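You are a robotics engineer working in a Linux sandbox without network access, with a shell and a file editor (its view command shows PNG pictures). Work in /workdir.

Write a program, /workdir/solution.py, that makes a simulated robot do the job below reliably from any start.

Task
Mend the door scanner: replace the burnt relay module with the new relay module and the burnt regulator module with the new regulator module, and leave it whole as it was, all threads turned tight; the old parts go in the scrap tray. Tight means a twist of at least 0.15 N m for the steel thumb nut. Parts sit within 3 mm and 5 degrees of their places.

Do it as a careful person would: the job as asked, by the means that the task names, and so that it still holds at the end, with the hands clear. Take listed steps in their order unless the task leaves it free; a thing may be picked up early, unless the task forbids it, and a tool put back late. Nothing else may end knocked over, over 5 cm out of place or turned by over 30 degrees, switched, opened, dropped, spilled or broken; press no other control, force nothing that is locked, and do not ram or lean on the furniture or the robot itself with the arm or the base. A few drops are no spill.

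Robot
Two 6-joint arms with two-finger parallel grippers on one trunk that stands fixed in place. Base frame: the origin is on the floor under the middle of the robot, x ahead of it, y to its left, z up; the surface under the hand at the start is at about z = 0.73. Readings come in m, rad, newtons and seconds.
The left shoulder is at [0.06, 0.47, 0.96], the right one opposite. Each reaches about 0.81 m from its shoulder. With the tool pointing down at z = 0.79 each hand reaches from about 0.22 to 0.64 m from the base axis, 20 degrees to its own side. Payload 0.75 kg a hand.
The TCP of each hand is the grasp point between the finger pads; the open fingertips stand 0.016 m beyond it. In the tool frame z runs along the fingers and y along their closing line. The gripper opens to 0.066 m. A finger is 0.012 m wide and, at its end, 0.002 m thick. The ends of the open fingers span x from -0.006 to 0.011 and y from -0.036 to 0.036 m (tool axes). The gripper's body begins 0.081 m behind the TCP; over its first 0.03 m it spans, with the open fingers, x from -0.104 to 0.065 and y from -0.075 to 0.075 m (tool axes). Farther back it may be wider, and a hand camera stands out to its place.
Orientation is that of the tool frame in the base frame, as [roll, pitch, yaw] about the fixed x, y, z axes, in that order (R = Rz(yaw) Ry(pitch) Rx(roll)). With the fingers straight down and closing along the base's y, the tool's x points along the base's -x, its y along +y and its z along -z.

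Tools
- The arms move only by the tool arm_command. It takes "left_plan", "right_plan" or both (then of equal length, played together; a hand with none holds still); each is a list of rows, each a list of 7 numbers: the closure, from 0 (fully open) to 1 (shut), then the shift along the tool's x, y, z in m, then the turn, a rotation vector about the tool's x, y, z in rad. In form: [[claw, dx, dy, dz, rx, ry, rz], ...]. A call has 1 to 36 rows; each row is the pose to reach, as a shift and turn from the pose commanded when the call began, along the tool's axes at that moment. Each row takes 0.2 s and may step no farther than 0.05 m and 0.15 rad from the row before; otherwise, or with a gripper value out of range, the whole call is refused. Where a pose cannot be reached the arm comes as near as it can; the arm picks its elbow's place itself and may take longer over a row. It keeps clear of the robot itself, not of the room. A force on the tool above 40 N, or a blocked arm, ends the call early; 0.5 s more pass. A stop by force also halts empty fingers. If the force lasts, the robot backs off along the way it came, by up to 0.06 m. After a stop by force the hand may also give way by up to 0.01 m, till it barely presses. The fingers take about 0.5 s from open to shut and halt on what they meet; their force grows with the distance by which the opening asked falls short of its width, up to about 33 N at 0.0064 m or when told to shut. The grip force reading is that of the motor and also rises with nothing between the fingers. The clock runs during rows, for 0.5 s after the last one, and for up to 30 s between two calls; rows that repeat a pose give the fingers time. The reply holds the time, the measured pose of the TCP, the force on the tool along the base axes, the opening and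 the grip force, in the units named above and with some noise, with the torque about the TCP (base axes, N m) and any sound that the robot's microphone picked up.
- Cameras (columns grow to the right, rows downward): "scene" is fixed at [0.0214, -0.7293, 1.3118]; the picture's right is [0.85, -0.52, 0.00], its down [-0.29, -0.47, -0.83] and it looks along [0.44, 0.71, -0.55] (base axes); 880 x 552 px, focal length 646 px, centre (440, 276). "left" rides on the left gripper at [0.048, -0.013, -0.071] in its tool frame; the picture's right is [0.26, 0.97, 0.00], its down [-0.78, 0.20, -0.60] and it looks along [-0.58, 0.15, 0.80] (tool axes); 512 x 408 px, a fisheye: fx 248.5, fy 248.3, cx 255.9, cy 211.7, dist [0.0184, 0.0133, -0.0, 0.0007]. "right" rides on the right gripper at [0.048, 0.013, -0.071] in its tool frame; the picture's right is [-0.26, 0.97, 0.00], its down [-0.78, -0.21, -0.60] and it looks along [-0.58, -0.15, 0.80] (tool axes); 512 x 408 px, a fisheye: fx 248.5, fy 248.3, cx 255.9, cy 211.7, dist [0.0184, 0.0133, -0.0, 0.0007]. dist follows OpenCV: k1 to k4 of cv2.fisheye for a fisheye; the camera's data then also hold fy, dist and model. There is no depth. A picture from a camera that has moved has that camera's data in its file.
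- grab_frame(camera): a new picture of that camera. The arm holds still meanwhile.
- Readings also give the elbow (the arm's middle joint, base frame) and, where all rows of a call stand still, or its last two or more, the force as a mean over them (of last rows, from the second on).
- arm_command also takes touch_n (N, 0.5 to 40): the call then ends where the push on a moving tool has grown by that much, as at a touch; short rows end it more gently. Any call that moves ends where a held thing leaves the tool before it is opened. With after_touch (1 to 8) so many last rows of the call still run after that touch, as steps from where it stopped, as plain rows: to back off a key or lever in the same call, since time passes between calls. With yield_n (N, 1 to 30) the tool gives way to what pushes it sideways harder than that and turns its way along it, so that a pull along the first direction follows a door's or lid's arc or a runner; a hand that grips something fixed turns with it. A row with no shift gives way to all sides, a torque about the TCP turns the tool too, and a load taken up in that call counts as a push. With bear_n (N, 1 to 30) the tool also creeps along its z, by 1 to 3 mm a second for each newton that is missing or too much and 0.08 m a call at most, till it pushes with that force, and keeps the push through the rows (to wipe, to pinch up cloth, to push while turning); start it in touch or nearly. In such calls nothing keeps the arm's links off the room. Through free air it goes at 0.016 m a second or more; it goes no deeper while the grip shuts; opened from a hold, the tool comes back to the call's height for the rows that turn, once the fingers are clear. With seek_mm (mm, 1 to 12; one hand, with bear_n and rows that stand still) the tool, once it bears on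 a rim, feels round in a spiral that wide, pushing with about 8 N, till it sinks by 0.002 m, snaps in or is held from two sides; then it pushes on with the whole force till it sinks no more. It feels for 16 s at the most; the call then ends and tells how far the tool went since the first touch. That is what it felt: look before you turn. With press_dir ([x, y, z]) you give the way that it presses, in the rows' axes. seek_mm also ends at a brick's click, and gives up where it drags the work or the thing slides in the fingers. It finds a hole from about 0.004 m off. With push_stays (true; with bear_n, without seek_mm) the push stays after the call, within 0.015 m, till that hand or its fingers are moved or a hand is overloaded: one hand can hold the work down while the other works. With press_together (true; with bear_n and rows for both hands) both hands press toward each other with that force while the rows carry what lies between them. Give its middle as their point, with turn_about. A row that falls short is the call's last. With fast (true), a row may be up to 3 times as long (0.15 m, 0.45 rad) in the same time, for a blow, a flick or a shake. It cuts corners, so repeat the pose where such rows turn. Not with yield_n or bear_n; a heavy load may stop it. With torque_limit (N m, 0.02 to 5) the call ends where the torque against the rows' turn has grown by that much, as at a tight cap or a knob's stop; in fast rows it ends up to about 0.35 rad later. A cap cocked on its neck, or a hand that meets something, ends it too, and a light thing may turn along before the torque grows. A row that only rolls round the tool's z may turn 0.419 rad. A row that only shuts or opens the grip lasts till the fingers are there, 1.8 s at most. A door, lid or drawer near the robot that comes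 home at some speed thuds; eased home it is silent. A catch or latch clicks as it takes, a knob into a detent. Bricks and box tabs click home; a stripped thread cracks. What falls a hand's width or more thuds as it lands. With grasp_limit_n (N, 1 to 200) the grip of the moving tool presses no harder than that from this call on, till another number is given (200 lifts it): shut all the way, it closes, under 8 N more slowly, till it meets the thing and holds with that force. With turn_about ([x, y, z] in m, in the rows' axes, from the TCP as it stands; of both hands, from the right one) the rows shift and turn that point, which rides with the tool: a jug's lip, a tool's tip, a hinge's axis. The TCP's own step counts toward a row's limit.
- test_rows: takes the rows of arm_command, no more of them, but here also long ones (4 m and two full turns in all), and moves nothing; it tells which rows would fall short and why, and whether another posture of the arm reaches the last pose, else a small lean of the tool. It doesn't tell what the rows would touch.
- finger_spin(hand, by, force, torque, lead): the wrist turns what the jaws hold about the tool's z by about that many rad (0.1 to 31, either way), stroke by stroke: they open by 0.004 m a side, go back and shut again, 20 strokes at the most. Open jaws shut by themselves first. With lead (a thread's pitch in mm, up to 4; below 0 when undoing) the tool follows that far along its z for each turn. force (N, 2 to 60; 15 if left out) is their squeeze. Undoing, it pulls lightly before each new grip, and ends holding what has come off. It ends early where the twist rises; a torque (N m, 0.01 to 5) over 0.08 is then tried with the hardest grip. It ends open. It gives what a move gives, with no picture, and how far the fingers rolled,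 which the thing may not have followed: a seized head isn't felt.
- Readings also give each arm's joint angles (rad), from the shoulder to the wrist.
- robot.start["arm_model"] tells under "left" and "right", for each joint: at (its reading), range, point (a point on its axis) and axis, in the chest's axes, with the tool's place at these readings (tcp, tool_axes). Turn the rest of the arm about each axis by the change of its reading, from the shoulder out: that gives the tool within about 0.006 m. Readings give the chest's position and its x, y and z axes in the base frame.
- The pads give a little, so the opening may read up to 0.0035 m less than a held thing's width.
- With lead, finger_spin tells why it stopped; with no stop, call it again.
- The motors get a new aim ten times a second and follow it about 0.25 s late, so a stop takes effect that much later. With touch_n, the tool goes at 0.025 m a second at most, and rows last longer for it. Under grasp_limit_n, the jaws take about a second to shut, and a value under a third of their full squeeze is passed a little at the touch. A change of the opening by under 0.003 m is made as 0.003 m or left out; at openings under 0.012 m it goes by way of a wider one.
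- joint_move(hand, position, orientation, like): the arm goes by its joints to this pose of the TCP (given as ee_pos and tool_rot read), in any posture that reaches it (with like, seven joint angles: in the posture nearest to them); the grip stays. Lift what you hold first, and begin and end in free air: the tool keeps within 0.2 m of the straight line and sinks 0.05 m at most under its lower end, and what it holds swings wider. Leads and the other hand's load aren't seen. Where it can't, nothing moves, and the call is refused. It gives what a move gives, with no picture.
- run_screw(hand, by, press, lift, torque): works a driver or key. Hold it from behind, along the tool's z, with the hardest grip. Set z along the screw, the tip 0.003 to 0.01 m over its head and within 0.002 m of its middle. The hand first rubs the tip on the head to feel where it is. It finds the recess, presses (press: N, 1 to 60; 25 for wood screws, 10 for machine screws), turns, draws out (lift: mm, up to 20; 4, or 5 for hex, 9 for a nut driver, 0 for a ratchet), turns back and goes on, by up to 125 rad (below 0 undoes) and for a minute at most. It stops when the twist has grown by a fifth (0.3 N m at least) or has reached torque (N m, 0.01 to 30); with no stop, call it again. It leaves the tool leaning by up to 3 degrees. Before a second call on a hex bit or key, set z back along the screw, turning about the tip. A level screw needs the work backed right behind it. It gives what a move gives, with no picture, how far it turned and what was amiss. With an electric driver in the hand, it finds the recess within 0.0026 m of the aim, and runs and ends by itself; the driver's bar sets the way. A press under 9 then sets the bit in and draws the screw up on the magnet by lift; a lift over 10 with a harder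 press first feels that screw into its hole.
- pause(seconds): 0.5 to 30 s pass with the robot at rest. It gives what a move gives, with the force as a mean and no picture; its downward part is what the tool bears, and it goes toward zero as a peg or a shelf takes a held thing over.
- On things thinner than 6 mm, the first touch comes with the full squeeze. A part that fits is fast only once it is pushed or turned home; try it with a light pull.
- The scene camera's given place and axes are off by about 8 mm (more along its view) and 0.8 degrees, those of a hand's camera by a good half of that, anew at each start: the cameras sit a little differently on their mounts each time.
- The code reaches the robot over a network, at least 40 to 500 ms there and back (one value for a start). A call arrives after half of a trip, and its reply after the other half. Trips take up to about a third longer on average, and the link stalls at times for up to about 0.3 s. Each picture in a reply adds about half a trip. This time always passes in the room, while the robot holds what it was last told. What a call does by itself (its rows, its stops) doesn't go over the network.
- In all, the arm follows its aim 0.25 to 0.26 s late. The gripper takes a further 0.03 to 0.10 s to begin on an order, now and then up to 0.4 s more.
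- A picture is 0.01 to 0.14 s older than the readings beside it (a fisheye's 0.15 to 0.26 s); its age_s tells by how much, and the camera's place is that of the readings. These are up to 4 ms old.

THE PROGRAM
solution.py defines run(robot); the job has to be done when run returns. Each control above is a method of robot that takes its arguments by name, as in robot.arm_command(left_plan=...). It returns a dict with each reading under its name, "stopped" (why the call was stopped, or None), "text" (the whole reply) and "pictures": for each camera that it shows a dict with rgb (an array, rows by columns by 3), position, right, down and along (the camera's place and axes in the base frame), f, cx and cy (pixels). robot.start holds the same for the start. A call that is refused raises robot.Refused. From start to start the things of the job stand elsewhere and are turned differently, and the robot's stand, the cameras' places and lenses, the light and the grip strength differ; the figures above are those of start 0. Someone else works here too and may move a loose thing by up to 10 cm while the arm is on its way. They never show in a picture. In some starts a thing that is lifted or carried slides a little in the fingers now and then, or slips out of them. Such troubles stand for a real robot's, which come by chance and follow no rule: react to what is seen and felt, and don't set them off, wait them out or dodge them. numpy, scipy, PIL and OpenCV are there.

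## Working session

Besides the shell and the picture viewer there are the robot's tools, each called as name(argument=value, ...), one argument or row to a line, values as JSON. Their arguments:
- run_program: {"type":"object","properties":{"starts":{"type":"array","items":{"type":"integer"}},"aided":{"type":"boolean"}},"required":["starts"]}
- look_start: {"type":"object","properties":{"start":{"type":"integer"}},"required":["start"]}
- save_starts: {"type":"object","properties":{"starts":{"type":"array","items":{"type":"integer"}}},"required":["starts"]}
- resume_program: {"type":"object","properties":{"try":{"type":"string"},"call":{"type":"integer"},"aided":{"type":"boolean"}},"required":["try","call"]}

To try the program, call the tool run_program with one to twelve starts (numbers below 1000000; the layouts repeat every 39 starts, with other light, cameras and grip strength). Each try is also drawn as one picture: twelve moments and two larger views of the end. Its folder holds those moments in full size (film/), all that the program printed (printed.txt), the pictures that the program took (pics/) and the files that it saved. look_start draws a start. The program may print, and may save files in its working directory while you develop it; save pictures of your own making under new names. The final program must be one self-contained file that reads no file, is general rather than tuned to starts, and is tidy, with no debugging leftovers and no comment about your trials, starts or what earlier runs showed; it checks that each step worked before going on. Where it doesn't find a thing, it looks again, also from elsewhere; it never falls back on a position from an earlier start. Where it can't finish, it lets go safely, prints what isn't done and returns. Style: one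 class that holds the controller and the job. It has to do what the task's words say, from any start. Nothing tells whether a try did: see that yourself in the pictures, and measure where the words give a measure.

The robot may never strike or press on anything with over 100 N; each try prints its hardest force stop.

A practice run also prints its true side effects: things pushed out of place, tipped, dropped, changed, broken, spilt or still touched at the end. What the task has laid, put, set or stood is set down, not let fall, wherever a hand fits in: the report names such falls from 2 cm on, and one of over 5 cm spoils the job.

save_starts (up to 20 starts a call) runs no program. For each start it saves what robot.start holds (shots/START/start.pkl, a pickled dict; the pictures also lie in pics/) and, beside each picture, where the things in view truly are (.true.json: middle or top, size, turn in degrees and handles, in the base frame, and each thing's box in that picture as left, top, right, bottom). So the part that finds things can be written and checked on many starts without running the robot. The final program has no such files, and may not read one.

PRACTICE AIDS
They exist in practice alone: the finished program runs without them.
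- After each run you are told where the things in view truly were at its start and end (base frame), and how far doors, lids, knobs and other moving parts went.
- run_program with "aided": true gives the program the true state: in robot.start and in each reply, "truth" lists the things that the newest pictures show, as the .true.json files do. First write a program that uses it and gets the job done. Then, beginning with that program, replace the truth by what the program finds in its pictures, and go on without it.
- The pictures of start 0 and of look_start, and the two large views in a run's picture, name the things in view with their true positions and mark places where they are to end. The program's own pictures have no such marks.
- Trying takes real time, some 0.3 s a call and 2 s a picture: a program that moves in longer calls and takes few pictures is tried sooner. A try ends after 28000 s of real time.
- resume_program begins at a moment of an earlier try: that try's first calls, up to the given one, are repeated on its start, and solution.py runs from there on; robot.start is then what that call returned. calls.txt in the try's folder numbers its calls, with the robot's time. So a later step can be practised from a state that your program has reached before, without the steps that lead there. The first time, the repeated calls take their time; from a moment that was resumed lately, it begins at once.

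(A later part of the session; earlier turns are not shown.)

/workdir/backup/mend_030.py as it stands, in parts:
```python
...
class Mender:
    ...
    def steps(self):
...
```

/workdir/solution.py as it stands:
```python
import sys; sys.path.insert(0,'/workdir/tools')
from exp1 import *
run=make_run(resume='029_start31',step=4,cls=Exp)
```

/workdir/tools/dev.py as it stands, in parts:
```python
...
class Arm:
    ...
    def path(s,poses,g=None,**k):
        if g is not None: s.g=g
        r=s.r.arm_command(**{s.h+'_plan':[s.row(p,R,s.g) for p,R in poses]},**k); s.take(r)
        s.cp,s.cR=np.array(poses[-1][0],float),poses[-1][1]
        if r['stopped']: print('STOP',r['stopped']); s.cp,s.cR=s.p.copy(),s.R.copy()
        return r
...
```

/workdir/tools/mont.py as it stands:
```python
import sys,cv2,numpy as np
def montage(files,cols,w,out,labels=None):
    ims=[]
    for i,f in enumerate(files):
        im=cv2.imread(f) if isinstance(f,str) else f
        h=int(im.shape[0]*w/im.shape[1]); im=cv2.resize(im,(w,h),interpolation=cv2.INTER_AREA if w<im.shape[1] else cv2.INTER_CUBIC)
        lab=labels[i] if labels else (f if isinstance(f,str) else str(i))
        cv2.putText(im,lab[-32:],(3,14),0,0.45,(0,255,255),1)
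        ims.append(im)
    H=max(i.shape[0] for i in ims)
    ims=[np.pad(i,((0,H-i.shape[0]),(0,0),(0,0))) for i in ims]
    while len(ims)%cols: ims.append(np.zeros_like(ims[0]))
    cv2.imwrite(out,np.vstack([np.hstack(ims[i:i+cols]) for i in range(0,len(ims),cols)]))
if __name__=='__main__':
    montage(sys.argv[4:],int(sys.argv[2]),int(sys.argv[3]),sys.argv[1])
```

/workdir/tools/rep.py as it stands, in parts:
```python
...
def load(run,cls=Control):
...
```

```bash
cd /workdir && cat src/4_job.py
```

```text
    # Finding things

    def hand_near(self, place):
        return min(self.hands, key=lambda hand: np.linalg.norm(place[:2] - hand.arm.points[1, :2]))

    def look_over(self, hand, place, height, roll):
        """Look from this height over a place on the board, or from as near to it as the hand gets."""
        shoulder = hand.arm.points[1]
        way = np.r_[place[:2] - shoulder[:2], 0]
        reach = np.sqrt(0.575 ** 2 - (BOARD_TOP + height - WRIST[2] - shoulder[2]) ** 2)
        point = standing(shoulder + unit(way) * np.clip(np.linalg.norm(way), 0.25, reach), 0, BOARD_TOP + height)[:3, 3]
        self.make_way_for(hand)
        hand.opening = OPEN
        self.travel(hand, self.upright(hand, point, roll))
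        view = self.look(hand)
        self.see_fingers(view)
        return view

    def seek(self, places=()):
        """Look for all lost things, first over the given places and then over the whole board."""
        sweep = [(x, side * y) for x, y in ((0.38, 0.16), (0.36, 0.34), (0.5, 0.2), (0.28, 0.1)) for side in (1, -1)]
        for roll, place in product((0, 2.0), [*places, *np.array(sweep)]):
            lost = [thing for thing in self.things.values() if thing.lost]
            if not lost:
                return
            view = self.look_over(self.hand_near(place), place, 0.17, roll)
            for thing in lost:
                self.find(view, thing)
        lost = [thing.name for thing in self.things.values() if thing.lost]
        if lost:
            raise RuntimeError(f"can't find the {' or the '.join(lost)}")

    def survey(self):
        """Find the scanner, the tray and the new modules, and choose a work place that both arms reach."""
        for hand in self.hands:
            self.see_fingers(self.look(hand))
            self.rest(hand)
        self.seek()
        self.calibrate(self.hand_near(self.pose(self.scanner)[:3, 3]))
        self.home = self.pose(self.scanner)
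        self.work_place = standing((max(WORK_X, self.home[0, 3] + BOARD[0, 0] + 0.03), 0))

    def calibrate(self, hand):
        """Learn an arm's errors by looking at the scanner from three sides."""
        seen = 0
        for height, roll in ((0.15, 0), (0.13, 1.5), (0.13, -1.5), (0.17, 0.7), (0.17, -0.7)):
            view = self.look_over(hand, self.pose(self.scanner)[:3, 3], height, roll)
            seen += (seen and self.see(view, self.scanner)) or self.find(view, self.scanner)
            if seen == 3:
                return
        raise RuntimeError(f"the {hand.name} camera doesn't make out the scanner")

    def confirm(self, view, thing):
        """Make sure that a thing is where it should be, allowing for a small shift."""
        carrier = thing.parent or thing
        for shift in (0.001, 0.006):
            self.loosen(carrier, shift * FLAT)
            if self.see(view, carrier):
                return
        carrier.lost = True
        raise RuntimeError(f"the {carrier.name} isn't where it was")

    def inspect(self, thing):
        """Take a close look at a module on the board and settle which way round it lies."""
        place = self.pose(thing)[:3, 3]
        view = self.look_over(self.hand_near(place), place, 0.07, 0)
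        self.confirm(view, thing)
        _, pose = self.either_way(view, thing, self.pose(thing), [0.002, 0.002, 0.002, 0.03, 0.03, 0.03])
        if pose[:3, 0] @ self.pose(thing)[:3, 0] < 0:
            self.attach(thing, None, pose, np.array([0.003, 0.003, 0.003, 0.05, 0.05, 0.05]))
            self.confirm(view, thing)

    def scanner_is_down(self, hand):
        share, pose = self.match(self.look(hand), self.scanner, self.pose(self.scanner), [0.003, 0.003, 0.003, 0.05, 0.05, 0.04])
        return share > SURE and apply(pose, [(0, -0.066, 0), (0, 0.066, 0)])[:, 2].max() < BOARD_TOP + 0.005

    # Planning

    def way_of_scanner(self):
        """Boxes round the scanner on its way between its own place and the work place."""
        way = difference(self.work_place, self.pose(self.scanner))
        return [bounds(self.bodies(self.scanner, moved(self.pose(self.scanner), share * way[:3], share * way[3:])))
                for share in np.linspace(0, 1, 6)]

    def free_place(self, thing, hands):
        """A pose on the board for a thing, with room for the fingers, in reach of one of these hands."""
        (x0, y0), (x1, y1) = BOARD + self.home[:2, 3]
        places = np.array(list(product(np.arange(x0, x1, 0.005), np.arange(y0, y1, 0.005), [BOARD_TOP])))
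        taken = [bounds(self.bodies(each)) for each in self.things.values() if each.parent is None and each is not thing]
        taken += self.way_of_scanner()
        larger = [self.things[name] for name in ("cover", "coil board", "clamp")]
        for each in [one for one in larger if one.parent is self.scanner and thing.name.endswith("nut")] + [thing]:
            low, high = bounds([(each.solids, np.eye(4))])
            box = places + low, places + high
            room = np.min([gap_between(box, other) - 0.025 - 0.35 * max(high[2], other[1][2] - BOARD_TOP)
                           for other in taken], 0)
            room = np.minimum(room, np.minimum(box[0][:, :2] - (x0, y0), (x1, y1) - box[1][:, :2]).min(1))
            reach = np.min([np.linalg.norm((places - hand.arm.points[1])[:, :2], axis=1)
                            for hand in (hands if each is thing else self.hands)], 0)
            room = np.minimum(room, np.minimum(0.57 - reach, reach - 0.26))
            if high[2] > 0.045:
                under_wrists = apply(self.work_place, [(-0.04, -0.27, 0), (0.04, 0.27, 0)])
                room = np.minimum(room, gap_between(box, under_wrists))
            cost = np.linalg.norm(places - self.work_place[:3, 3], axis=1) - 2 * np.minimum(room, 0.01) - 50 * np.minimum(room, 0)
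            best = cost.argmin()
            taken.append((box[0][best], box[1][best]))
        if room[best] < -0.02:
            raise RuntimeError(f"no room on the board for the {thing.name}")
        return standing(places[best])

    def grasp_for(self, thing, goal, yaws=(np.pi / 2, -np.pi / 2), lean=0.45):
        """The hand, and its pose in the thing's frame, that best reaches the thing both where it is and at a goal."""
        options, others = [], self.others(thing.parent or thing)
        own = [(hand_solids(min(thing.width + 0.02, OPEN)), np.eye(4))]
        for hand, yaw, tilt in product(self.hands, yaws, np.arange(-lean, lean + 0.01, 0.15)):
            grasp = grasp_at(thing.hold, yaw, tilt)
            poses = [self.pose(thing) @ grasp, goal @ grasp]
            reach = max(np.linalg.norm(stretch(hand.arm, pose)) for pose in poses)
            roll = np.inf if reach > 0.582 else max(abs(self.posture(hand, pose)[5]) for pose in poses)
            if roll < 2.9:
                crowding = max(0, self.overlap(own, poses[:1], others, 2 * MM))
                cost = abs(tilt) + 0.3 * abs(np.cos(yaw)) + 0.02 * roll + 12 * max(0, reach - 0.565) + 30 * crowding
                options.append((cost, hand, grasp))
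        return min(options, key=lambda option: option[0])[1:] if options else (None, None)

    # Handling

    def pick(self, hand, thing, grasp):
        hand.opening = min(thing.width + 0.02, OPEN)
        self.travel(hand, raised(self.pose(thing) @ grasp, 0.05))
        self.confirm(self.look(hand), thing)
        self.go(hand, raised(self.pose(thing) @ grasp, 0.025))
        self.confirm(self.look(hand), thing)
        self.settle(hand, raised(self.pose(thing) @ grasp, 0.003), near=0.001)
        self.settle(hand, self.pose(thing) @ grasp)
        self.grip(hand, 0)
        if not -0.003 < hand.width - thing.width < (0.003 if abs(grasp[0, 1]) > 0.5 else 0.02):
            raise RuntimeError(f"the fingers missed the {thing.name}")

    def take(self, hand, thing, grasp):
        self.attach(thing, hand, inverse(grasp), IN_HAND, np.zeros(3))

    def see_held(self, view, thing):
        """Measure how a thing sits in the fingers, allowing for it having slid."""
        for slide in (0.3, 4):
            self.loosen(thing, slide * IN_HAND * [1, 0.2, 1, 0.2, 1, 0.2], np.zeros(3))
            if self.see(view, thing):
                return True
        return False

    def release(self, hand, thing, parent, local):
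        self.attach(thing, parent, local, (0.002 if parent is None else 0.0004) * FLAT)
        self.grip(hand, hand.width + 0.018)
        self.go(hand, raised(self.pose(hand), 0.03), pace=0.01)

    def set_down(self, hand, thing, place):
        """Carry a held thing to a place, lower it till it stands and let go."""
        self.travel(hand, place @ inverse(thing.local))
        self.see_held(self.look(hand), thing)
        self.settle(hand, raised(place, 0.002) @ inverse(thing.local), near=0.0015)
        self.sink(hand, self.pose(thing)[2, 3] - place[2, 3] + 0.0005)
        pose = self.pose(thing)
        self.release(hand, thing, None, standing(pose[:3, 3], yaw_of(pose), place[2, 3]))

    def fetch(self, thing, goal, **options):
        """Take a thing with the hand that can bring it to a goal."""
        hand, grasp = self.grasp_for(thing, goal, **options)
        if hand is None:
            raise RuntimeError(f"the {thing.name} is out of reach")
        self.make_way_for(hand)
        self.pick(hand, thing, grasp)
        self.take(hand, thing, grasp)
        return hand

    def move(self, thing, place, **options):
        hand = self.fetch(thing, place, **options)
        self.set_down(hand, thing, place)
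        self.confirm(self.look(hand), thing)

    def put_aside(self, thing):
        """Move a module to a free place on its own side, taking it by any two faces."""
        self.inspect(thing)
        place = self.free_place(thing, [self.hand_near(self.pose(thing)[:3, 3])])
        self.move(thing, place, yaws=np.arange(4) * np.pi / 2, lean=0.75)

    def fetch_for_seat(self, thing):
        if self.grasp_for(thing, self.pose(self.scanner) @ thing.seat)[0] is None:
            self.put_aside(thing)
        return self.fetch(thing, self.pose(self.scanner) @ thing.seat)

    def review(self, hand, thing, shift=0.0005):
        """Measure where a held thing and the scanner are now, and return the thing's pose on the scanner."""
        view = self.look(hand)
        if not self.see_held(view, thing):
            raise RuntimeError(f"the camera doesn't make out the held {thing.name}")
        self.loosen(self.scanner, shift * FLAT)
        self.see(view, self.scanner)
        return inverse(self.pose(self.scanner)) @ self.pose(thing)

    def line_up(self, hand, thing, mouth):
        """Bring a held thing just over a pose on the scanner; one that hides the scanner stops short of it for a look."""
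        for short in (0.06, 0)[thing.width < 0.04:]:
            self.travel(hand, self.pose(self.scanner) @ frame((-short, 0, 0.02)) @ mouth @ inverse(thing.local))
            self.review(hand, thing, 0.001)
        self.go(hand, self.pose(self.scanner) @ raised(mouth, 0.008) @ inverse(thing.local))
        self.review(hand, thing, 0.001)

    def hover(self, hand, thing, goal):
        """Hold a thing where a turn of the shoulder alone would lower it to a goal."""
        slant = forward(hand.arm, hand.angles)[1][:3, 1]
        self.settle(hand, moved(goal, 0.002 * slant / slant[2]) @ inverse(thing.local), near=0.0005, point=thing.local[:3, 3])

    def slip_on(self, hand, thing, seat):
        """Feel a held thing onto the studs, lifting it between tries."""
        mouth = raised(seat, thing.mouth)
        ends = np.array([(0, -1, 0), (0, 1, 0)]) * 0.8 * thing.solids[0, 5]
        self.line_up(hand, thing, mouth)
        for aside in spiral(12, 0.0007):
            goal = moved(self.pose(self.scanner) @ mouth, aside)
            self.hover(hand, thing, goal)
            self.sink(hand, self.pose(thing)[2, 3] - goal[2, 3] + 0.0045)
            if apply(self.review(hand, thing), ends)[:, 2].max() < mouth[2, 3] - 0.002:
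                return
        raise RuntimeError(f"the {thing.name} doesn't go on")

    def wiggle_in(self, hand, thing):
        """Rub a held module lightly over its sockets till it sinks into them."""
        mouth = raised(thing.seat, thing.mouth)
        self.line_up(hand, thing, mouth)
        for _ in range(4):
            goal = self.pose(self.scanner) @ mouth
            self.hover(hand, thing, goal)
            self.sink(hand, 0.005)
            for aside in spiral(9, 0.001):
                self.go(hand, moved(goal, aside - 0.003 * UP) @ inverse(thing.local), free=False, lift=-6)
                if self.pose(thing)[2, 3] < goal[2, 3] - 0.003:
                    break
            if self.review(hand, thing, 0.001)[2, 3] < mouth[2, 3] - 0.002:
                return
        raise RuntimeError(f"the {thing.name} doesn't go in")

    # The steps of the job

    def clear_way(self):
        for name in ("new relay", "new regulator"):
            box = bounds(self.bodies(self.things[name]))
            gaps = [gap_between(box, other) for other in self.way_of_scanner()]
            if min(gaps[1:]) < 0.018 or gaps[-1] < 0.04:
                self.put_aside(self.things[name])

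    def bring_scanner(self):
        self.clear_way()
        self.move(self.scanner, self.work_place)

    def return_scanner(self):
        self.move(self.scanner, self.home)

    def on_nut(self, hand, nut, roll, rise=0.0):
        return self.upright(hand, apply(self.pose(nut), nut.hold + rise * UP), roll)

    def grip_nut(self, hand, nut, roll, squeeze):
        """Take a new hold of a nut on its stud, with the wrist at this roll."""
        if hand.opening == 0:
            self.grip(hand, 0.036)
        self.go(hand, self.on_nut(hand, nut, roll))
        self.confirm(self.look(hand), nut)
        self.settle(hand, self.on_nut(hand, nut, roll), near=0.0008)
        self.grip(hand, 0, squeeze)
        if abs(hand.width - nut.width) > 0.002:
            raise RuntimeError(f"the fingers missed the {nut.name}")

    def turn_nut(self, hand, nut, roll, **options):
        """Roll the wrist to this angle with the nut, following its thread."""
        start = hand.angles[5]
        reply = self.go(hand, self.on_nut(hand, nut, roll, (start - roll) * PITCH / (2 * np.pi)), free=False, **options)
        height = nut.local[2, 3] + (start - hand.angles[5]) * PITCH / (2 * np.pi)
        nut.local = raised(nut.seat, np.clip(height - nut.seat[2, 3], 0, THREAD))
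        return reply

    def come_to_nut(self, hand, nut, roll):
        self.make_way_for(hand)
        hand.opening = 0.04
        self.travel(hand, self.on_nut(hand, nut, roll, 0.03))
        self.confirm(self.look(hand), nut)
        self.settle(hand, self.on_nut(hand, nut, roll, 0.014), near=0.0015)

    def take_off_nut(self, nut):
        if nut.parent is None:
            return
        hand = self.hand_near(self.pose(nut)[:3, 3])
        self.come_to_nut(hand, nut, ROLL)
        self.grip_nut(hand, nut, ROLL, FIRM)
        self.turn_nut(hand, nut, ROLL - 0.8, sweep=0.06)
        self.turn_nut(hand, nut, -ROLL)
        while nut.local[2, 3] < nut.seat[2, 3] + THREAD - 0.1 * PITCH:
            self.grip_nut(hand, nut, ROLL, LIGHT)
            self.turn_nut(hand, nut, -ROLL)
        self.grip_nut(hand, nut, ROLL, FIRM)
        self.turn_nut(hand, nut, 0)
        on_stud, gripped = nut.local, self.pose(hand)
        self.take(hand, nut, frame(nut.hold, DOWN))
        self.go(hand, raised(gripped, 0.02), pace=0.004, free=False)
        if not self.scanner_is_down(hand):
            self.go(hand, gripped, pace=0.004, free=False)
            self.attach(nut, self.scanner, raised(on_stud, -PITCH), np.zeros(6))
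            raise RuntimeError(f"the {nut.name} is still on its thread")
        place = self.free_place(nut, [hand])[:3, 3]
        self.set_down(hand, nut, self.upright(hand, place, 0) @ frame(axes=DOWN))
        self.confirm(self.look(hand), nut)

    def take_off(self, thing):
        if thing.parent is not None:
            self.move(thing, self.free_place(thing, self.hands))

    def leaning(self, hand, point):
        """A grasp across the scanner that leans to the hand's own side and so leaves room for the other hand."""
        return grasp_at(point, hand.side * np.pi / 2, LEAN)

    def hold_down(self, hand, y):
        """Press the back plate on the board with the fingertips, on both sides of its circuit board."""
        touch = self.leaning(hand, np.array([0, y, 0.006]))
        self.make_way_for(hand)
        hand.opening = 0.057
        self.travel(hand, raised(self.pose(self.scanner) @ touch, 0.04))
        self.confirm(self.look(hand), self.scanner)
        self.settle(hand, raised(self.pose(self.scanner) @ touch, 0.004), near=0.001)
        for force in (0, 8, 16):
            self.go(hand, raised(self.pose(self.scanner) @ touch, -0.002), pace=0.003, free=False, lift=-force)

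    def pull(self, hand, holder, thing):
        """Draw a module out of its sockets while the other hand holds the scanner down."""
        self.hold_down(holder, thing.seat[1, 3] + 0.05 * holder.side)
        grasp = self.leaning(hand, thing.hold + 0.001 * UP)
        self.pick(hand, thing, grasp)
        gripped = self.pose(hand)
        self.sounds = ""
        for force in range(0, 16, 2):
            self.go(hand, raised(gripped, 0.004), free=False, lift=force)
            if "pop" in self.sounds or self.pose(hand)[2, 3] > gripped[2, 3] + 0.006:
                break
        self.take(hand, thing, grasp)
        self.go(hand, raised(gripped, 0.025), pace=0.008, free=False)
        if not self.scanner_is_down(hand):
            self.go(hand, gripped, pace=0.005, free=False)
            self.attach(thing, self.scanner, thing.seat, np.zeros(6))
            raise RuntimeError(f"the {thing.name} doesn't come out")

    def scrap(self, thing, offset):
        hand = self.hand_near(self.pose(self.tray)[:3, 3])
        holder = self.hands[hand is self.hands[0]]
        self.confirm(self.look_over(hand, self.pose(self.tray)[:3, 3], 0.13, 0), self.tray)
        self.pull(hand, holder, thing)
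        place = self.pose(self.tray) @ frame((0, offset, 0.004))
        self.set_down(hand, thing, place)
        self.rest(holder)

    def plug_in(self, thing):
        self.inspect(thing)
        hand = self.fetch_for_seat(thing)
        self.sounds = ""
        self.wiggle_in(hand, thing)
        goal = self.pose(self.scanner) @ thing.seat @ inverse(thing.local)
        for force in range(8, 30, 4):
            snapped = "snap" in self.sounds
            self.go(hand, raised(goal, -0.001), free=False, lift=-force)
            if snapped:
                break
        self.go(hand, goal, free=False)
        if "snap" not in self.sounds:
            raise RuntimeError(f"the {thing.name} didn't snap in")
        self.release(hand, thing, self.scanner, thing.seat)

    def put_on(self, thing):
        hand = self.fetch_for_seat(thing)
        self.slip_on(hand, thing, thing.seat)
        self.go(hand, raised(self.pose(self.scanner) @ thing.seat, -0.001) @ inverse(thing.local), pace=0.005, free=False)
        if self.review(hand, thing)[2, 3] > thing.seat[2, 3] + 0.003:
            raise RuntimeError(f"the {thing.name} sticks on the studs")
        self.release(hand, thing, self.scanner, thing.seat)

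    def screw_on(self, nut):
        hand = self.hand_near(apply(self.pose(self.scanner), nut.seat[:3, 3]))
        if nut.parent is None:
            grasp = frame(nut.hold, DOWN)
            nut.local = self.upright(hand, nut.local[:3, 3], 0) @ frame(axes=DOWN)
            self.make_way_for(hand)
            self.pick(hand, nut, grasp)
            self.take(hand, nut, grasp)
            stud = self.pose(self.scanner) @ nut.seat
            seat = inverse(self.pose(self.scanner)) @ self.upright(hand, stud[:3, 3], -ROLL) @ frame(axes=DOWN)
            self.slip_on(hand, nut, seat)
            self.attach(nut, self.scanner, raised(nut.seat, THREAD), np.zeros(6))
            self.go(hand, self.on_nut(hand, nut, -ROLL, -0.001), free=False)
            self.turn_nut(hand, nut, ROLL, lift=-2)
        else:
            self.come_to_nut(hand, nut, -ROLL)
        while nut.local[2, 3] > nut.seat[2, 3] + 1.1 * PITCH:
            self.grip_nut(hand, nut, -ROLL, LIGHT)
            self.turn_nut(hand, nut, ROLL)
        self.tighten(hand, nut)
        self.grip(hand, 0.04)
        self.go(hand, raised(self.pose(hand), 0.03))

    def tighten(self, hand, nut):
        """Turn a nut slowly till it bears, and on in small steps till the twist is well over tight, friction apart."""
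        for _ in range(4):
            self.grip_nut(hand, nut, -ROLL, FIRM)
            if self.turn_nut(hand, nut, ROLL, sweep=0.12, torque_limit=0.12)["stopped"]:
                break
        self.grip_nut(hand, nut, -1, FIRM)
        twists = [0]
        for _ in range(20):
            self.turn_nut(hand, nut, hand.angles[5] + 0.03 + twists[-1] / STIFFNESS[5], lift=-3)
            behind = solve(hand.arm, hand.command, hand.angles)[5] - hand.angles[5] - hand.lag[5].sum()
            twists.append(behind * STIFFNESS[5])
            if min(twists[-2:]) > 1.8 * TIGHT:
                return
        if max(twists) < 1.4 * TIGHT:
            raise RuntimeError(f"the {nut.name} doesn't get tight")

    def steps(self):
        things = self.things
        nuts = [things["left nut"], things["right nut"]]
        stack = [things[name] for name in ("cover", "coil board", "clamp")]
        yield "find the parts", self.survey
        yield "bring the scanner within reach", self.bring_scanner
        for hand in self.hands:
            yield f"calibrate the {hand.name} arm", self.calibrate, hand
        for nut in nuts:
            yield f"take off the {nut.name}", self.take_off_nut, nut
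        for thing in stack:
            yield f"take off the {thing.name}", self.take_off, thing
        for name, offset in (("relay", 0.033), ("regulator", -0.033)):
            yield f"put the burnt {name} in the tray", self.scrap, things[f"burnt {name}"], offset
            yield f"plug in the new {name}", self.plug_in, things[f"new {name}"]
        for thing in reversed(stack):
            yield f"put the {thing.name} back", self.put_on, thing
        for nut in nuts:
            yield f"screw the {nut.name} tight", self.screw_on, nut
        yield "put the scanner back in its place", self.return_scanner

    def free_hands(self):
        """Set down what the hands hold and take them out of the way."""
        for hand in sorted((each for each in self.hands if not each.resting), key=lambda each: each.opening):
            thing = self.held(hand)
            if thing and hand.width > thing.width - 0.004:
                place = standing(self.pose(thing)[:3, 3]) if thing is self.scanner else self.free_place(thing, [hand])
                self.set_down(hand, thing, place)
            elif thing:
                pose = self.pose(thing)
                self.attach(thing, None, standing(pose[:3, 3], yaw_of(pose)), np.zeros(6))
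                thing.lost = True
            self.grip(hand, max(hand.opening, hand.width + 0.018 * (hand.opening == 0)))
            self.go(hand, raised(self.pose(hand), 0.02), pace=0.01)
        for hand in self.hands:
            self.rest(hand)

    def attempt(self, step, *arguments):
        for number in range(5):
            try:
                if number:
                    self.free_hands()
                    self.seek([self.pose(thing)[:3, 3] for thing in self.things.values() if thing.lost and self.home is not None])
                step(*arguments)
                return True
            except (RuntimeError, self.robot.Refused) as trouble:
                print(f"Trouble: {trouble}")
        return False

    def mend(self):
        steps = list(self.steps())
        while steps and self.attempt(*steps[0][1:]):
            steps.pop(0)
        self.attempt(self.free_hands)
        print("Not done: " + "; ".join(step[0] for step in steps) if steps else "The scanner is mended.")


def run(robot):
    Mender(robot).mend()
```

```bash
cd /workdir; cat build.sh dev.sh; cat tools/devrun.py
```

```text
#!/bin/sh
cd /workdir; cat src/1_geo.py src/2_arm.py src/3_ctl.py src/4_job.py > tools/mend.py
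if [ "$1" = final ]; then cp tools/mend.py solution.py; fi
#!/bin/sh
# usage: dev.sh "args for make_run"
cd /workdir; ./build.sh
cat > solution.py <<X
import sys; sys.path.insert(0,'/workdir/tools')
from devrun import *
run=make_run($1)
X
"""dev wrapper: logs everything, allows resume"""
import numpy as np, pickle, time, traceback, copy, sys
import mend
from mend import *
np.set_printoptions(precision=1,suppress=True,linewidth=200)
class Rec:
    def __init__(s,robot,n0=0):
        s._r=robot; s.start=robot.start; s.Refused=robot.Refused; s.n=n0; s.log={n0:('start',{},s._strip(robot.start))}; s.t=robot.start.get('time_s',0); s.truth=robot.start.get('truth'); s.last=robot.start
    def _strip(s,r):
        d=dict(r); d['pictures']={c:{k:v for k,v in p.items() if k!='rgb'} for c,p in r.get('pictures',{}).items()}; d.pop('text',None); return d
    def __getattr__(s,name):
        f=getattr(s._r,name)
        def g(**k):
            r=f(**k); s.n+=1; s.log[s.n]=(name,k,s._strip(r)); s.t=r.get('time_s',s.t)
            if name=='grab_frame' and r.get('truth') is not None: s.truth=r['truth']
            if r.get('heard'): print(f'   #{s.n} HEARD',r['heard'])
            if r.get('stopped'): print(f'   #{s.n} STOPPED',r['stopped'])
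            return r
        return g
TRUE={'scanner':'scanner back plate','cover':'scanner cover','new relay':'new relay module','new regulator':'new regulator module','burnt relay':'burnt relay module','burnt regulator':'burnt regulator module','left nut':'steel thumb nut','right nut':'steel thumb nut','scrap tray':'scrap tray','clamp':'clamp','coil board':'coil'}
def P(T): return f"({T[0,3]*1e3:.1f},{T[1,3]*1e3:.1f},{(T[2,3]-BOARD_TOP)*1e3:.1f}|{np.degrees(yaw_of(T)):.1f},t{np.degrees(np.arccos(min(1,abs(T[2,2])))):.1f})"
class Dev(Mender):
    depth=0
    def say(s,*a): print(f"#{s.robot.n} "+'  '*s.depth+' '.join(str(x) for x in a))
    def state(s): return pickle.dumps({k:v for k,v in s.__dict__.items() if k not in('robot','snaps','steps_log','depth','last_share','shares')})
    def look(s,hand):
        s.snaps[s.robot.n+1]=s.state()
        return super().look(hand)
    def tr(s,thing):
        if not s.robot.truth: return ''
        c=apply(s.pose(thing),np.mean(bounds([(thing.solids,np.eye(4))]),0))
        ts=[t for t in s.robot.truth if TRUE[thing.name] in t['name'] and 'centre' in t]
        if not ts: return 'T-'
        t=min(ts,key=lambda t:np.linalg.norm(np.array(t['centre'])-c))
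        dy=(np.degrees(yaw_of(s.pose(thing)))-t['yaw']-90+180)%360-180
        return f"err{(c-np.array(t['centre']))*1e3} dyaw {dy:.1f} tilt {t['tilt']}"
    def learn(s,view,item,model,least,guess=None):
        before=s.pose(item); rel=inverse(view.pose)@before
        f=mend.fit; got=[]
        def spy(*a): r=f(*a); got.append(r); return r
        mend.fit=spy
        try: ok=super().learn(view,item,model,least,guess)
        finally: mend.fit=f
        m,sh,_=got[0]; d=difference(m@before,before)
        if not(ok and hasattr(item,'arm')): s.say(f"see {view.hand.name[0]} {item.name}: {'ok' if ok else 'NO'} {sh if sh is None else round(sh,2)} d{d[:3]*1e3}{np.degrees(d[3:])} {P(s.pose(item))}", s.tr(item) if not hasattr(item,'arm') else '')
        return ok
    def match(s,view,thing,pose,spread):
        r=super().match(view,thing,pose,spread); s.say(f"match {thing.name} {r[0]:.2f} {P(r[1])}"); return r
    def settle(s,hand,goal,near=0.0007,point=np.zeros(3)):
        n=s.robot.n; super().settle(hand,goal,near,point); d=difference(goal@frame(point),s.pose(hand)@frame(point))
        s.say(f"settle {hand.name[0]} {s.robot.n-n} calls miss{d[:3]*1e3}{np.degrees(d[3:])}")
    def grip(s,hand,opening,*a,**k):
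        super().grip(hand,opening,*a,**k); s.say(f"grip {hand.name[0]} {opening*1e3:.0f} {a} -> {hand.width*1e3:.1f}")
    def attempt(s,step,*a):
        s.steps_log.append((s.robot.n,step.__name__,s.state()))
        s.say(f"===== STEP {len(s.steps_log)-1} {step.__name__} {[getattr(x,'name',x) for x in a]} t={s.robot.t:.0f}")
        return super().attempt(step,*a)
def traced(name):
    def f(s,*a,**k):
        s.say(name,*[P(x) if isinstance(x,np.ndarray) and x.shape==(4,4) else getattr(x,'name',x) for x in a],k or '')
        s.depth+=1
        try: return getattr(Mender,name)(s,*a,**k)
        finally: s.depth-=1
    return f
for n in 'pick set_down slip_on wiggle_in hold_down pull tighten free_hands put_aside seek look_over inspect move release'.split():
    if hasattr(Mender,n): setattr(Dev,n,traced(n))
def make_run(resume=None,step=0,stop=None,cls=Dev):
    def run(robot):
        t0=time.process_time(); out=sys.stdout; sys.stdout=open('trace.txt','w')
        if resume:
            log=pickle.load(open(f'/workdir/runs/{resume}/steps.pkl','rb')); n0,_,st=log[step]
            M=cls.__new__(cls); M.__dict__.update(pickle.loads(st)); M.robot=Rec(robot,n0); M.steps_log=log[:step]
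            for t in M.things.values(): t.__dict__.update(PARTS[t.name])
        else:
            M=cls.__new__(cls); M.steps_log=[]; M.snaps={}; M.__init__(Rec(robot))
        M.snaps={}; M.troubles=[]
        def pr(*a): print(*a); M.troubles.append(f'#{M.robot.n} '+' '.join(map(str,a))[:150])
        mend.print=pr
        allsteps=list(Mender.steps(M)); M.steps=lambda: allsteps[step:stop]
        st=M.state; M.state=lambda: pickle.dumps({k:v for k,v in M.__dict__.items() if k not in('robot','snaps','steps_log','depth','steps','state','troubles')})
        try: M.mend()
        except Exception: M.troubles.append(traceback.format_exc()[-700:])
        sys.stdout.flush(); sys.stdout=out; print('SUMMARY',*M.troubles,sep='\n'); print('END calls',M.robot.n,'time',M.robot.t,'cpu',time.process_time()-t0)
        pickle.dump(M.robot.log,open('log.pkl','wb')); pickle.dump(M.snaps,open('snaps.pkl','wb')); pickle.dump(M.steps_log,open('steps.pkl','wb'))
    return run
```

```bash
cd /workdir && ls tools runs; cat tools/rp.py; cat tools/exp1.py; diff <(sed -n '/^def look_alikes/,/^# The arms/p' backup/mend_030.py) /dev/null | head -80
```

```text
runs:
002_start1
004_start0
005_start2
006_start13
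006_start2
006_start5
007_start2
008_start2
009_start2
010_start2
011_start2
012_start2
013_start2
014_start2
015_start2
016_start2
017_start2
018_start2
019_start2
020_start2
021_start2
022_start2
023_start2
024_start2
025_start0
025_start14
025_start23
025_start4
026_start23
026_start4
027_start1
027_start3
027_start5
027_start6
027_start7
027_start8
028_start10
028_start11
028_start12
028_start13
028_start15
028_start17
028_start19
028_start20
028_start21
028_start22
028_start24
028_start9
029_start25
029_start26
029_start27
029_start28
029_start29
029_start30
029_start31
030_start32
030_start33
030_start34
030_start35
030_start36
030_start37
030_start38
031_start31

tools:
__pycache__
ctl.py
dbg.py
dev.py
devrun.py
dims.py
evalshare.py
ex.py
exp1.py
fingerba.py
geo.py
jl.py
kin.py
lagan.py
mend.py
mkset.py
mkset2.py
mont.py
parts.py
refine.py
rep.py
rp.py
set1.pkl
set2.pkl
slides.py
stats.py
stiff.py
summ.py
t1.py
t2.py
t3.py
t4.py
tfind.py
tfind2.py
tr.py
truths.py
vis.py
who.py
"""offline replay of a picture of a run"""
import sys,glob,pickle,os,re
sys.path.insert(0,'/workdir/tools')
import numpy as np, cv2
from devrun import *
import mend
from mont import montage
class Run:
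    def __init__(s,name):
        s.dir=(glob.glob(f"/workdir/runs/{name}") or glob.glob(f"/workdir/runs/{name}*"))[0]
        s.log=pickle.load(open(s.dir+'/log.pkl','rb')); s.snaps=pickle.load(open(s.dir+'/snaps.pkl','rb'))
        fs=sorted([f for f in glob.glob(s.dir+'/pics/*.png') if 'scene' not in f],key=lambda f:int(os.path.basename(f).split('_')[0]))
        ns=[n for n in sorted(s.log) if s.log[n][0]=='grab_frame' and s.log[n][1]['camera']!='scene']
        s.files=dict(zip(ns,fs[len(fs)-len(ns):]))
    def rgb(s,n): return cv2.imread(s.files[n])[:,:,::-1].copy()
    def at(s,n,cls=Dev):
        M=cls.__new__(cls); M.__dict__.update(pickle.loads(s.snaps[n])); M.snaps={}
        for t in M.things.values(): t.__dict__.update(PARTS[t.name])
        _,k,r=s.log[n]; M.robot=SimpleNamespace(n=n,truth=r.get('truth'))
        hand=[h for h in M.hands if h.name==k['camera']][0]
        pic=dict(r['pictures'][hand.name],rgb=s.rgb(n))
        return M,M.view_of(hand,pic)
def draw(view,bodies,others=[],S=3,crop=True,im=None,pad=20):
    if im is None: im=cv2.resize(view.rgb[:,:,::-1].astype(np.uint8),None,fx=S,fy=S,interpolation=cv2.INTER_CUBIC)
    e=edges_seen(view,bodies,others,0.012)
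    if len(e.points)==0: return im
    px=pixels_of(view,e.points); off,cl=measure(view,e,px,2)
    for p,o,c in zip(px,off,cl):
        cv2.circle(im,tuple(np.round(((p+0.5)*S-0.5)*16).astype(int)),16,(0,255,0) if (c>0.4 and abs(o)<1) else (0,0,255),-1,cv2.LINE_AA,4)
    if crop:
        a=np.maximum(px.min(0)-pad,0)*S; b=(px.max(0)+pad)*S
        im=im[int(a[1]):int(b[1]),int(a[0]):int(b[0])]
    return im
def fitbox(im,w,h):
    s=min(w/im.shape[1],h/im.shape[0]); im=cv2.resize(im,None,fx=s,fy=s,interpolation=cv2.INTER_AREA if s<1 else cv2.INTER_CUBIC)
    o=np.zeros((h,w,3),np.uint8); o[:im.shape[0],:im.shape[1]]=im[:h,:w]; return o
def sheet(ims,cols,w,h,labels=None,out='/workdir/view/m1.png'): montage([fitbox(i,w,h) for i in ims],cols,w,out,labels)
if __name__=='__main__':
    # rp.py run cols n n n:thing ...
    R=Run(sys.argv[1]); cols=int(sys.argv[2]); ims=[]
    for a in sys.argv[3:]:
        n,*t=a.split(':'); n=int(n); n=min(R.files,key=lambda m:abs(m-n))
        if t:
            M,v=R.at(n); th=[x for k,x in M.things.items() if t[0] in k][0]
            if len(t)>1: M.loosen(th,0.001*FLAT); M.see(v,th)
            ims.append(draw(v,M.bodies(th),M.others(th)))
        else: ims.append(R.rgb(n)[:,:,::-1])
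    w=min(768,1536//cols); sheet(ims,cols,w,int(w*0.8),sys.argv[3:])
from devrun import *
import cv2
class Exp(Dev):
    def mend(s):
        L,R=s.hands
        s.rest(R)
        L.opening=0.03
        spot=np.array([0.44,0.40,0.730])
        for yaw,lean in [(np.pi/2,0),(np.pi/2,0.6),(np.pi/2,0.8),(np.pi/2,0.95),(np.pi/2,1.1),(np.pi/2,0),(np.pi/2,-0.6),(np.pi/2,-0.8),(np.pi/2,-0.95),(np.pi/2,-1.1),(np.pi/2,0)]:
            g=frame(spot,turn(yaw*UP)@turn((0,lean,0))@DOWN)
            print('q',s.posture(L,raised(g,0.03)).round(2).tolist())
            s.go(L,raised(s.pose(L),0.75+0.08-s.pose(L)[2,3]))
            s.go(L,raised(g,0.09)); s.settle(L,raised(g,0.07),near=0.002)
            lag=L.reading[2,3]-L.command[2,3]
            c=L.command
            r=s.read(s.robot.arm_command(left_plan=[[1-L.opening/OPEN,*( (TIPS@inverse(c)@raised(c,-0.0025*k)@inverse(TIPS))[:3,3].tolist()),0,0,0] for k in range(1,35)],touch_n=5))
            L.command=L.reading
            p=s.pose(L)
            s.troubles.append(f"lean {lean} x_up {p[2,0]:.2f} true lean {np.degrees(np.arccos(-p[2,2])):.1f} tips over table {1e3*(p[2,3]-0.730):.1f} F {L.force} {(r['stopped'] or '')[:20]} q {L.angles.round(2).tolist()}")
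        s.go(L,raised(s.pose(L),0.1))
        eye=np.array([0.0214,-0.7293,1.3118]); at=np.array([0.38,-0.3,0.92]); d=unit(at+[0,0,0.08]-eye)
        side=unit(np.cross(d,UP)); down=np.cross(d,side)
        R.opening=OPEN
        for k,ax in enumerate([np.c_[side,np.cross(down,side),down],np.c_[d,np.cross(down,d),down],np.c_[-d,np.cross(down,-d),down]]):
            g=frame(at,ax); s.go(R,g); s.settle(R,g,near=0.002)
            pic=s.robot.grab_frame(camera='scene')['pictures']['scene']
            pickle.dump((pic,s.pose(R),R.angles),open(f'side{k}.pkl','wb'))
1,36d0
< def look_alikes(view, bodies, area, count=3):
<     """Poses at the spots in an area of the board that best match the bodies' colours from above."""
<     low, high = bounds(bodies)
<     cell, eye = np.linalg.norm(high[:2]) / 12, 50 * UP
<     across = cell * np.arange(-16, 17)
<     directions = unit(np.array(list(product(across, across, [0]))) - eye)
<     depth, _, face = cast(eye, directions, bodies)
<     height = BOARD_TOP + eye[2] - np.median(depth[face >= 0])
<     xs, ys = (np.arange(first - 8 * cell, last + 8 * cell, cell) for first, last in zip(*area))
<     grid = np.stack(np.meshgrid(xs, ys, [height], indexing="ij"), -1)[:, :, 0]
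<     pixels = pixels_of(view, grid.reshape(-1, 3)).reshape(len(xs), len(ys), 2)
<     clear = sample(view.clear, pixels) > 0
<     if not clear.any():
<         return []
<     tones = sample(cv2.GaussianBlur(view.tones, (0, 0), 0.3 * view.lens["f"] * cell / (view.pose[2, 3] - height)), pixels)
<     tones = (tones - np.median(tones[clear], axis=0)) * clear[..., None]
<     yaws, scores = np.arange(24) * np.pi / 12, []
<     for yaw in yaws:
<         _, colour, face = cast(eye, directions @ turn(yaw * UP), bodies)
<         support = cv2.dilate((face >= 0).reshape(33, 33).astype(np.float32), np.ones((7, 7)))
<         support /= support.sum()
<         pattern = tone(colour).reshape(33, 33, 3)
<         pattern -= np.tensordot(support, pattern)
<         own = np.tensordot(support, pattern ** 2).sum()
<         shared = sum(cv2.filter2D(tones[..., k], -1, support * pattern[..., k]) for k in range(3))
<         seen = cv2.filter2D((tones ** 2).sum(2), -1, support) - (cv2.filter2D(tones, -1, support) ** 2).sum(2)
<         scores.append(shared / np.sqrt(own * (seen + 0.2 * own)))
<     best, found = np.max(scores, 0) * clear, []
<     while len(found) < count and best.max() > 0.2:
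<         spot = np.unravel_index(best.argmax(), best.shape)
<         found.append(standing(grid[spot], yaws[np.argmax([score[spot] for score in scores])]))
<         best[np.linalg.norm(grid - grid[spot], axis=2) < 8 * cell] = 0
<     return found
< 
< 
< # The arms
```

```bash
cd /workdir && sed -n '/^def hand_solids/,/^PITCH/p' backup/mend_030.py; cat tools/tr.py tools/stats.py; python3 - <<'X'
import sys,glob,pickle
sys.path.insert(0,'tools')
import numpy as np
np.set_printoptions(precision=1,suppress=True,linewidth=200)
L=[]
for d in sorted(glob.glob('runs/02[789]*')+glob.glob('runs/030*')):
    try: st=pickle.load(open(d+'/steps.pkl','rb'))
    except Exception as e: print(d,e); continue
    for n,name,s in st:
        s=pickle.loads(s)
        for h in s['hands']: L.append(h.lag)
L=np.array(L)*1e3
for p in (0.1,1,50,99,99.9): print(p,np.percentile(L,p,axis=0).T)
print(s['hands'][0].arm.points)
X
```

```text
def hand_solids(width):
    width = width / MM
    return np.array([block(0, 0, 14, width + 10, -15, 0), block(-2, 0, 30, width + 28, -35, -15),
                     block(-3, 0, 48, width + 56, -97, -35), block(0, 0, 60, 150, -130, -97),
                     block(-23, 0, 169, 50, -130, -97)])


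def grasp_at(point, yaw, lean):
    """The pose of a hand that points down at a point, turned by yaw and leaning about its closing line."""
    return frame(point + 5 * MM * abs(np.sin(lean)) * UP, turn(yaw * UP) @ turn((0, lean, 0)) @ DOWN)


# The parts, in mm. hold: where the fingertips take a part; width: the opening that then reads; seat: its place on the
# back plate; mouth: how far over its seat it first meets its studs or sockets.

def part(solids, hold=(0, 0, 0), width=0, seat=(0, 0, 0), mouth=0, weight=0):
    return dict(solids=np.array(solids, float), hold=MM * np.array(hold), width=MM * width,
                seat=frame(MM * np.array(seat)), mouth=MM * mouth, weight=weight)


def relay(board, cube, weight):
    return part([block(0, 0, 26, 48, 8, 9.6, board, weight), block(2, 0, 15.6, 20, 9.6, 23.8, cube, weight),
                 block(0, 18.5, 8.1, 5.6, 0, 8, BLACK, weight), block(0, -18.5, 13.2, 5.6, 0, 8, BLACK, weight)],
                (2, 0, 12), 14.4, (0, 28, 10), 7.8)


def regulator(board, sink, can, weight):
    return part([block(0, 0, 24, 42, 8, 9.6, board, weight), block(2, 3, 15, 18, 9.6, 24, sink, -0.3 * weight),
                 disc(3.1, -13, 7.5, 9.6, 20.5, can, 0.5 * weight), block(0, 15.5, 15.7, 5.6, 0, 8, BLACK, weight),
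                 block(0, -15.5, 5.6, 5.6, 0, 8, BLACK, weight)], (2, 3, 12), 13.7, (0, -29, 10), 7.8)


def holes(top):
    return [disc(0, y, 7, top, top + 0.1, (40, 40, 40), 2) for y in (-66, 66)]


def thumb_nut(y):
    return part([disc(0, 0, 23.3, 4.3, 14, STEEL, -0.5), disc(0, 0, 6.45, 14, 14.1, (60, 60, 60), 2),
                 disc(0, 0, 12, 0, 4.3, STEEL, 0)], (0, 0, 4), 21.6, (0, y, 60), 11)


BLACK, CHARRED, STEEL, RED, ORANGE = (25, 25, 25), (45, 42, 42), (150, 150, 155), (190, 45, 45), (220, 110, 30)
SOCKETS = ((46.5, 12.3), (9.5, 17), (-13.5, 19.9), (-44.5, 9.5))
PARTS = {
    "scanner": part([block(0, 0, 76, 196, 0, 6, (160, 170, 190)), block(0, 0, 46, 114, 6, 9.6, (20, 100, 60))]
                    + [disc(0, y, 5.2, 6, 71, STEEL, -0.3) for y in (-66, 66)]
                    + [block(0, y, across, 9, 9.6, 17.5, (45, 45, 48)) for y, across in SOCKETS],
                    (0, 0, 38), 57.2, weight=6.4),
    "burnt relay": relay((70, 45, 42), CHARRED, 0.3),
    "burnt regulator": regulator((70, 60, 42), CHARRED, CHARRED, 0.3),
    "new relay": relay((170, 30, 35), (45, 75, 190), 1),
    "new regulator": regulator((200, 165, 40), STEEL, (70, 70, 130), 1),
    "clamp": part([block(0, 0, 18, 148, 29, 33, ORANGE), block(0, 0, 15, 90, 33, 39, ORANGE, 0.5)]
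                  + [disc(0, y, 12, 0, 29, ORANGE, 0.5) for y in (-66, 66)] + holes(33), (0, 0, 28), 17.1, (0, 0, 6), 65),
    "coil board": part([block(0, 0, 44, 152, 7, 9, (35, 60, 160)), block(0, 0, 14, 24, 9, 14.2, (175, 175, 160))]
                       + [disc(0, y, 12, 0, 7, BLACK, 0) for y in (-66, 66)] + holes(9), (0, 0, 10.3), 13, (0, 0, 39), 32),
    "cover": part([block(0, 0, 58, 170, 0, 54, (215, 215, 205)), block(0, 0, 44, 90, 54, 54.1, (35, 60, 100))] + holes(54),
                  (0, 0, 39), 57.2, (0, 0, 6), 13.7),
    "left nut": thumb_nut(66),
    "right nut": thumb_nut(-66),
    "scrap tray": part([block(0, 0, 94, 144, 0, 4, RED, 0.3)] + [block(x, 0, 3, 150, 0, 28, RED) for x in (-48.5, 48.5)]
                       + [block(0, y, 100, 3, 0, 28, RED) for y in (-73.5, 73.5)]),
}
PITCH = 1 * MM
import sys,re,glob
a,b=int(sys.argv[2]),int(sys.argv[3]); n=0
skip=sys.argv[4:] 
for l in open(glob.glob(f'/workdir/runs/{sys.argv[1]}*')[0]+'/trace.txt'):
    m=re.match(r'\s*#(\d+)',l)
    if m: n=int(m[1])
    if a<=n<=b and not any(k in l for k in skip): print(re.sub(r'  +',' ',l.rstrip())[:190])
import sys,re,glob,numpy as np,collections
sh=collections.defaultdict(list); tries=collections.defaultdict(list)
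for pat in sys.argv[1:]:
  for d in sorted(glob.glob(f'/workdir/runs/{pat}*')):
    step=''; cur=None
    for l in open(d+'/trace.txt'):
        m=re.search(r'STEP \d+ (\w+) \[(.*?)\]',l)
        if m: step=m[1]+' '+m[2].split(',')[0].strip("'"); cur=None
        m=re.search(r'see [lr] ([a-z ]+): (ok|NO) ([\d.]+)',l)
        if m: sh[(step,m[1])].append(float(m[3]))
        m=re.search(r'(slip_on|wiggle_in) (left|right) ([a-z ]+?)( \(| $)',l)
        if m: cur=m[3]; tries[cur].append(0); ind=len(l.split(' ',1)[1])-len(l.split(' ',1)[1].lstrip())
        elif cur and re.match(r'#\d+ '+' '*(ind+2)+'settle',l): tries[cur][-1]+=1
        elif cur and re.match(r'#\d+ '+' '*ind+r'\S',l): cur=None
for k,v in sh.items(): print(k,len(v),np.round(np.percentile(v,[0,10,50]),2))
for k,v in tries.items(): print(k,v)
0.1 [[ -8.7 -24.8 -22.7 -27.6 -17.  -13.9]
 [ -0.    7.6   1.   -1.6  -0.6  -0.2]]
1 [[ -6.3 -21.5 -13.1 -18.8 -12.7 -10.9]
 [  0.9   8.6   2.1  -0.7   0.    0.2]]
50 [[ 0.  -1.9  1.2 -0.1 -1.2  0.8]
 [ 2.4 13.7  6.   1.9  3.   3.3]]
99 [[ 8.2 13.8 19.4 11.7  9.  26.1]
 [ 3.9 17.1  9.9  4.5  5.7  6.8]]
99.9 [[12.6 21.4 25.  13.9 12.8 36.3]
 [ 6.1 18.4 11.7  5.7  6.9  9. ]]
[[0.1 0.5 0.9]
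 [0.1 0.5 1. ]
 [0.1 0.4 1.2]
 [0.3 0.2 1.3]
 [0.3 0.1 1.3]
 [0.3 0.1 1.2]]
```

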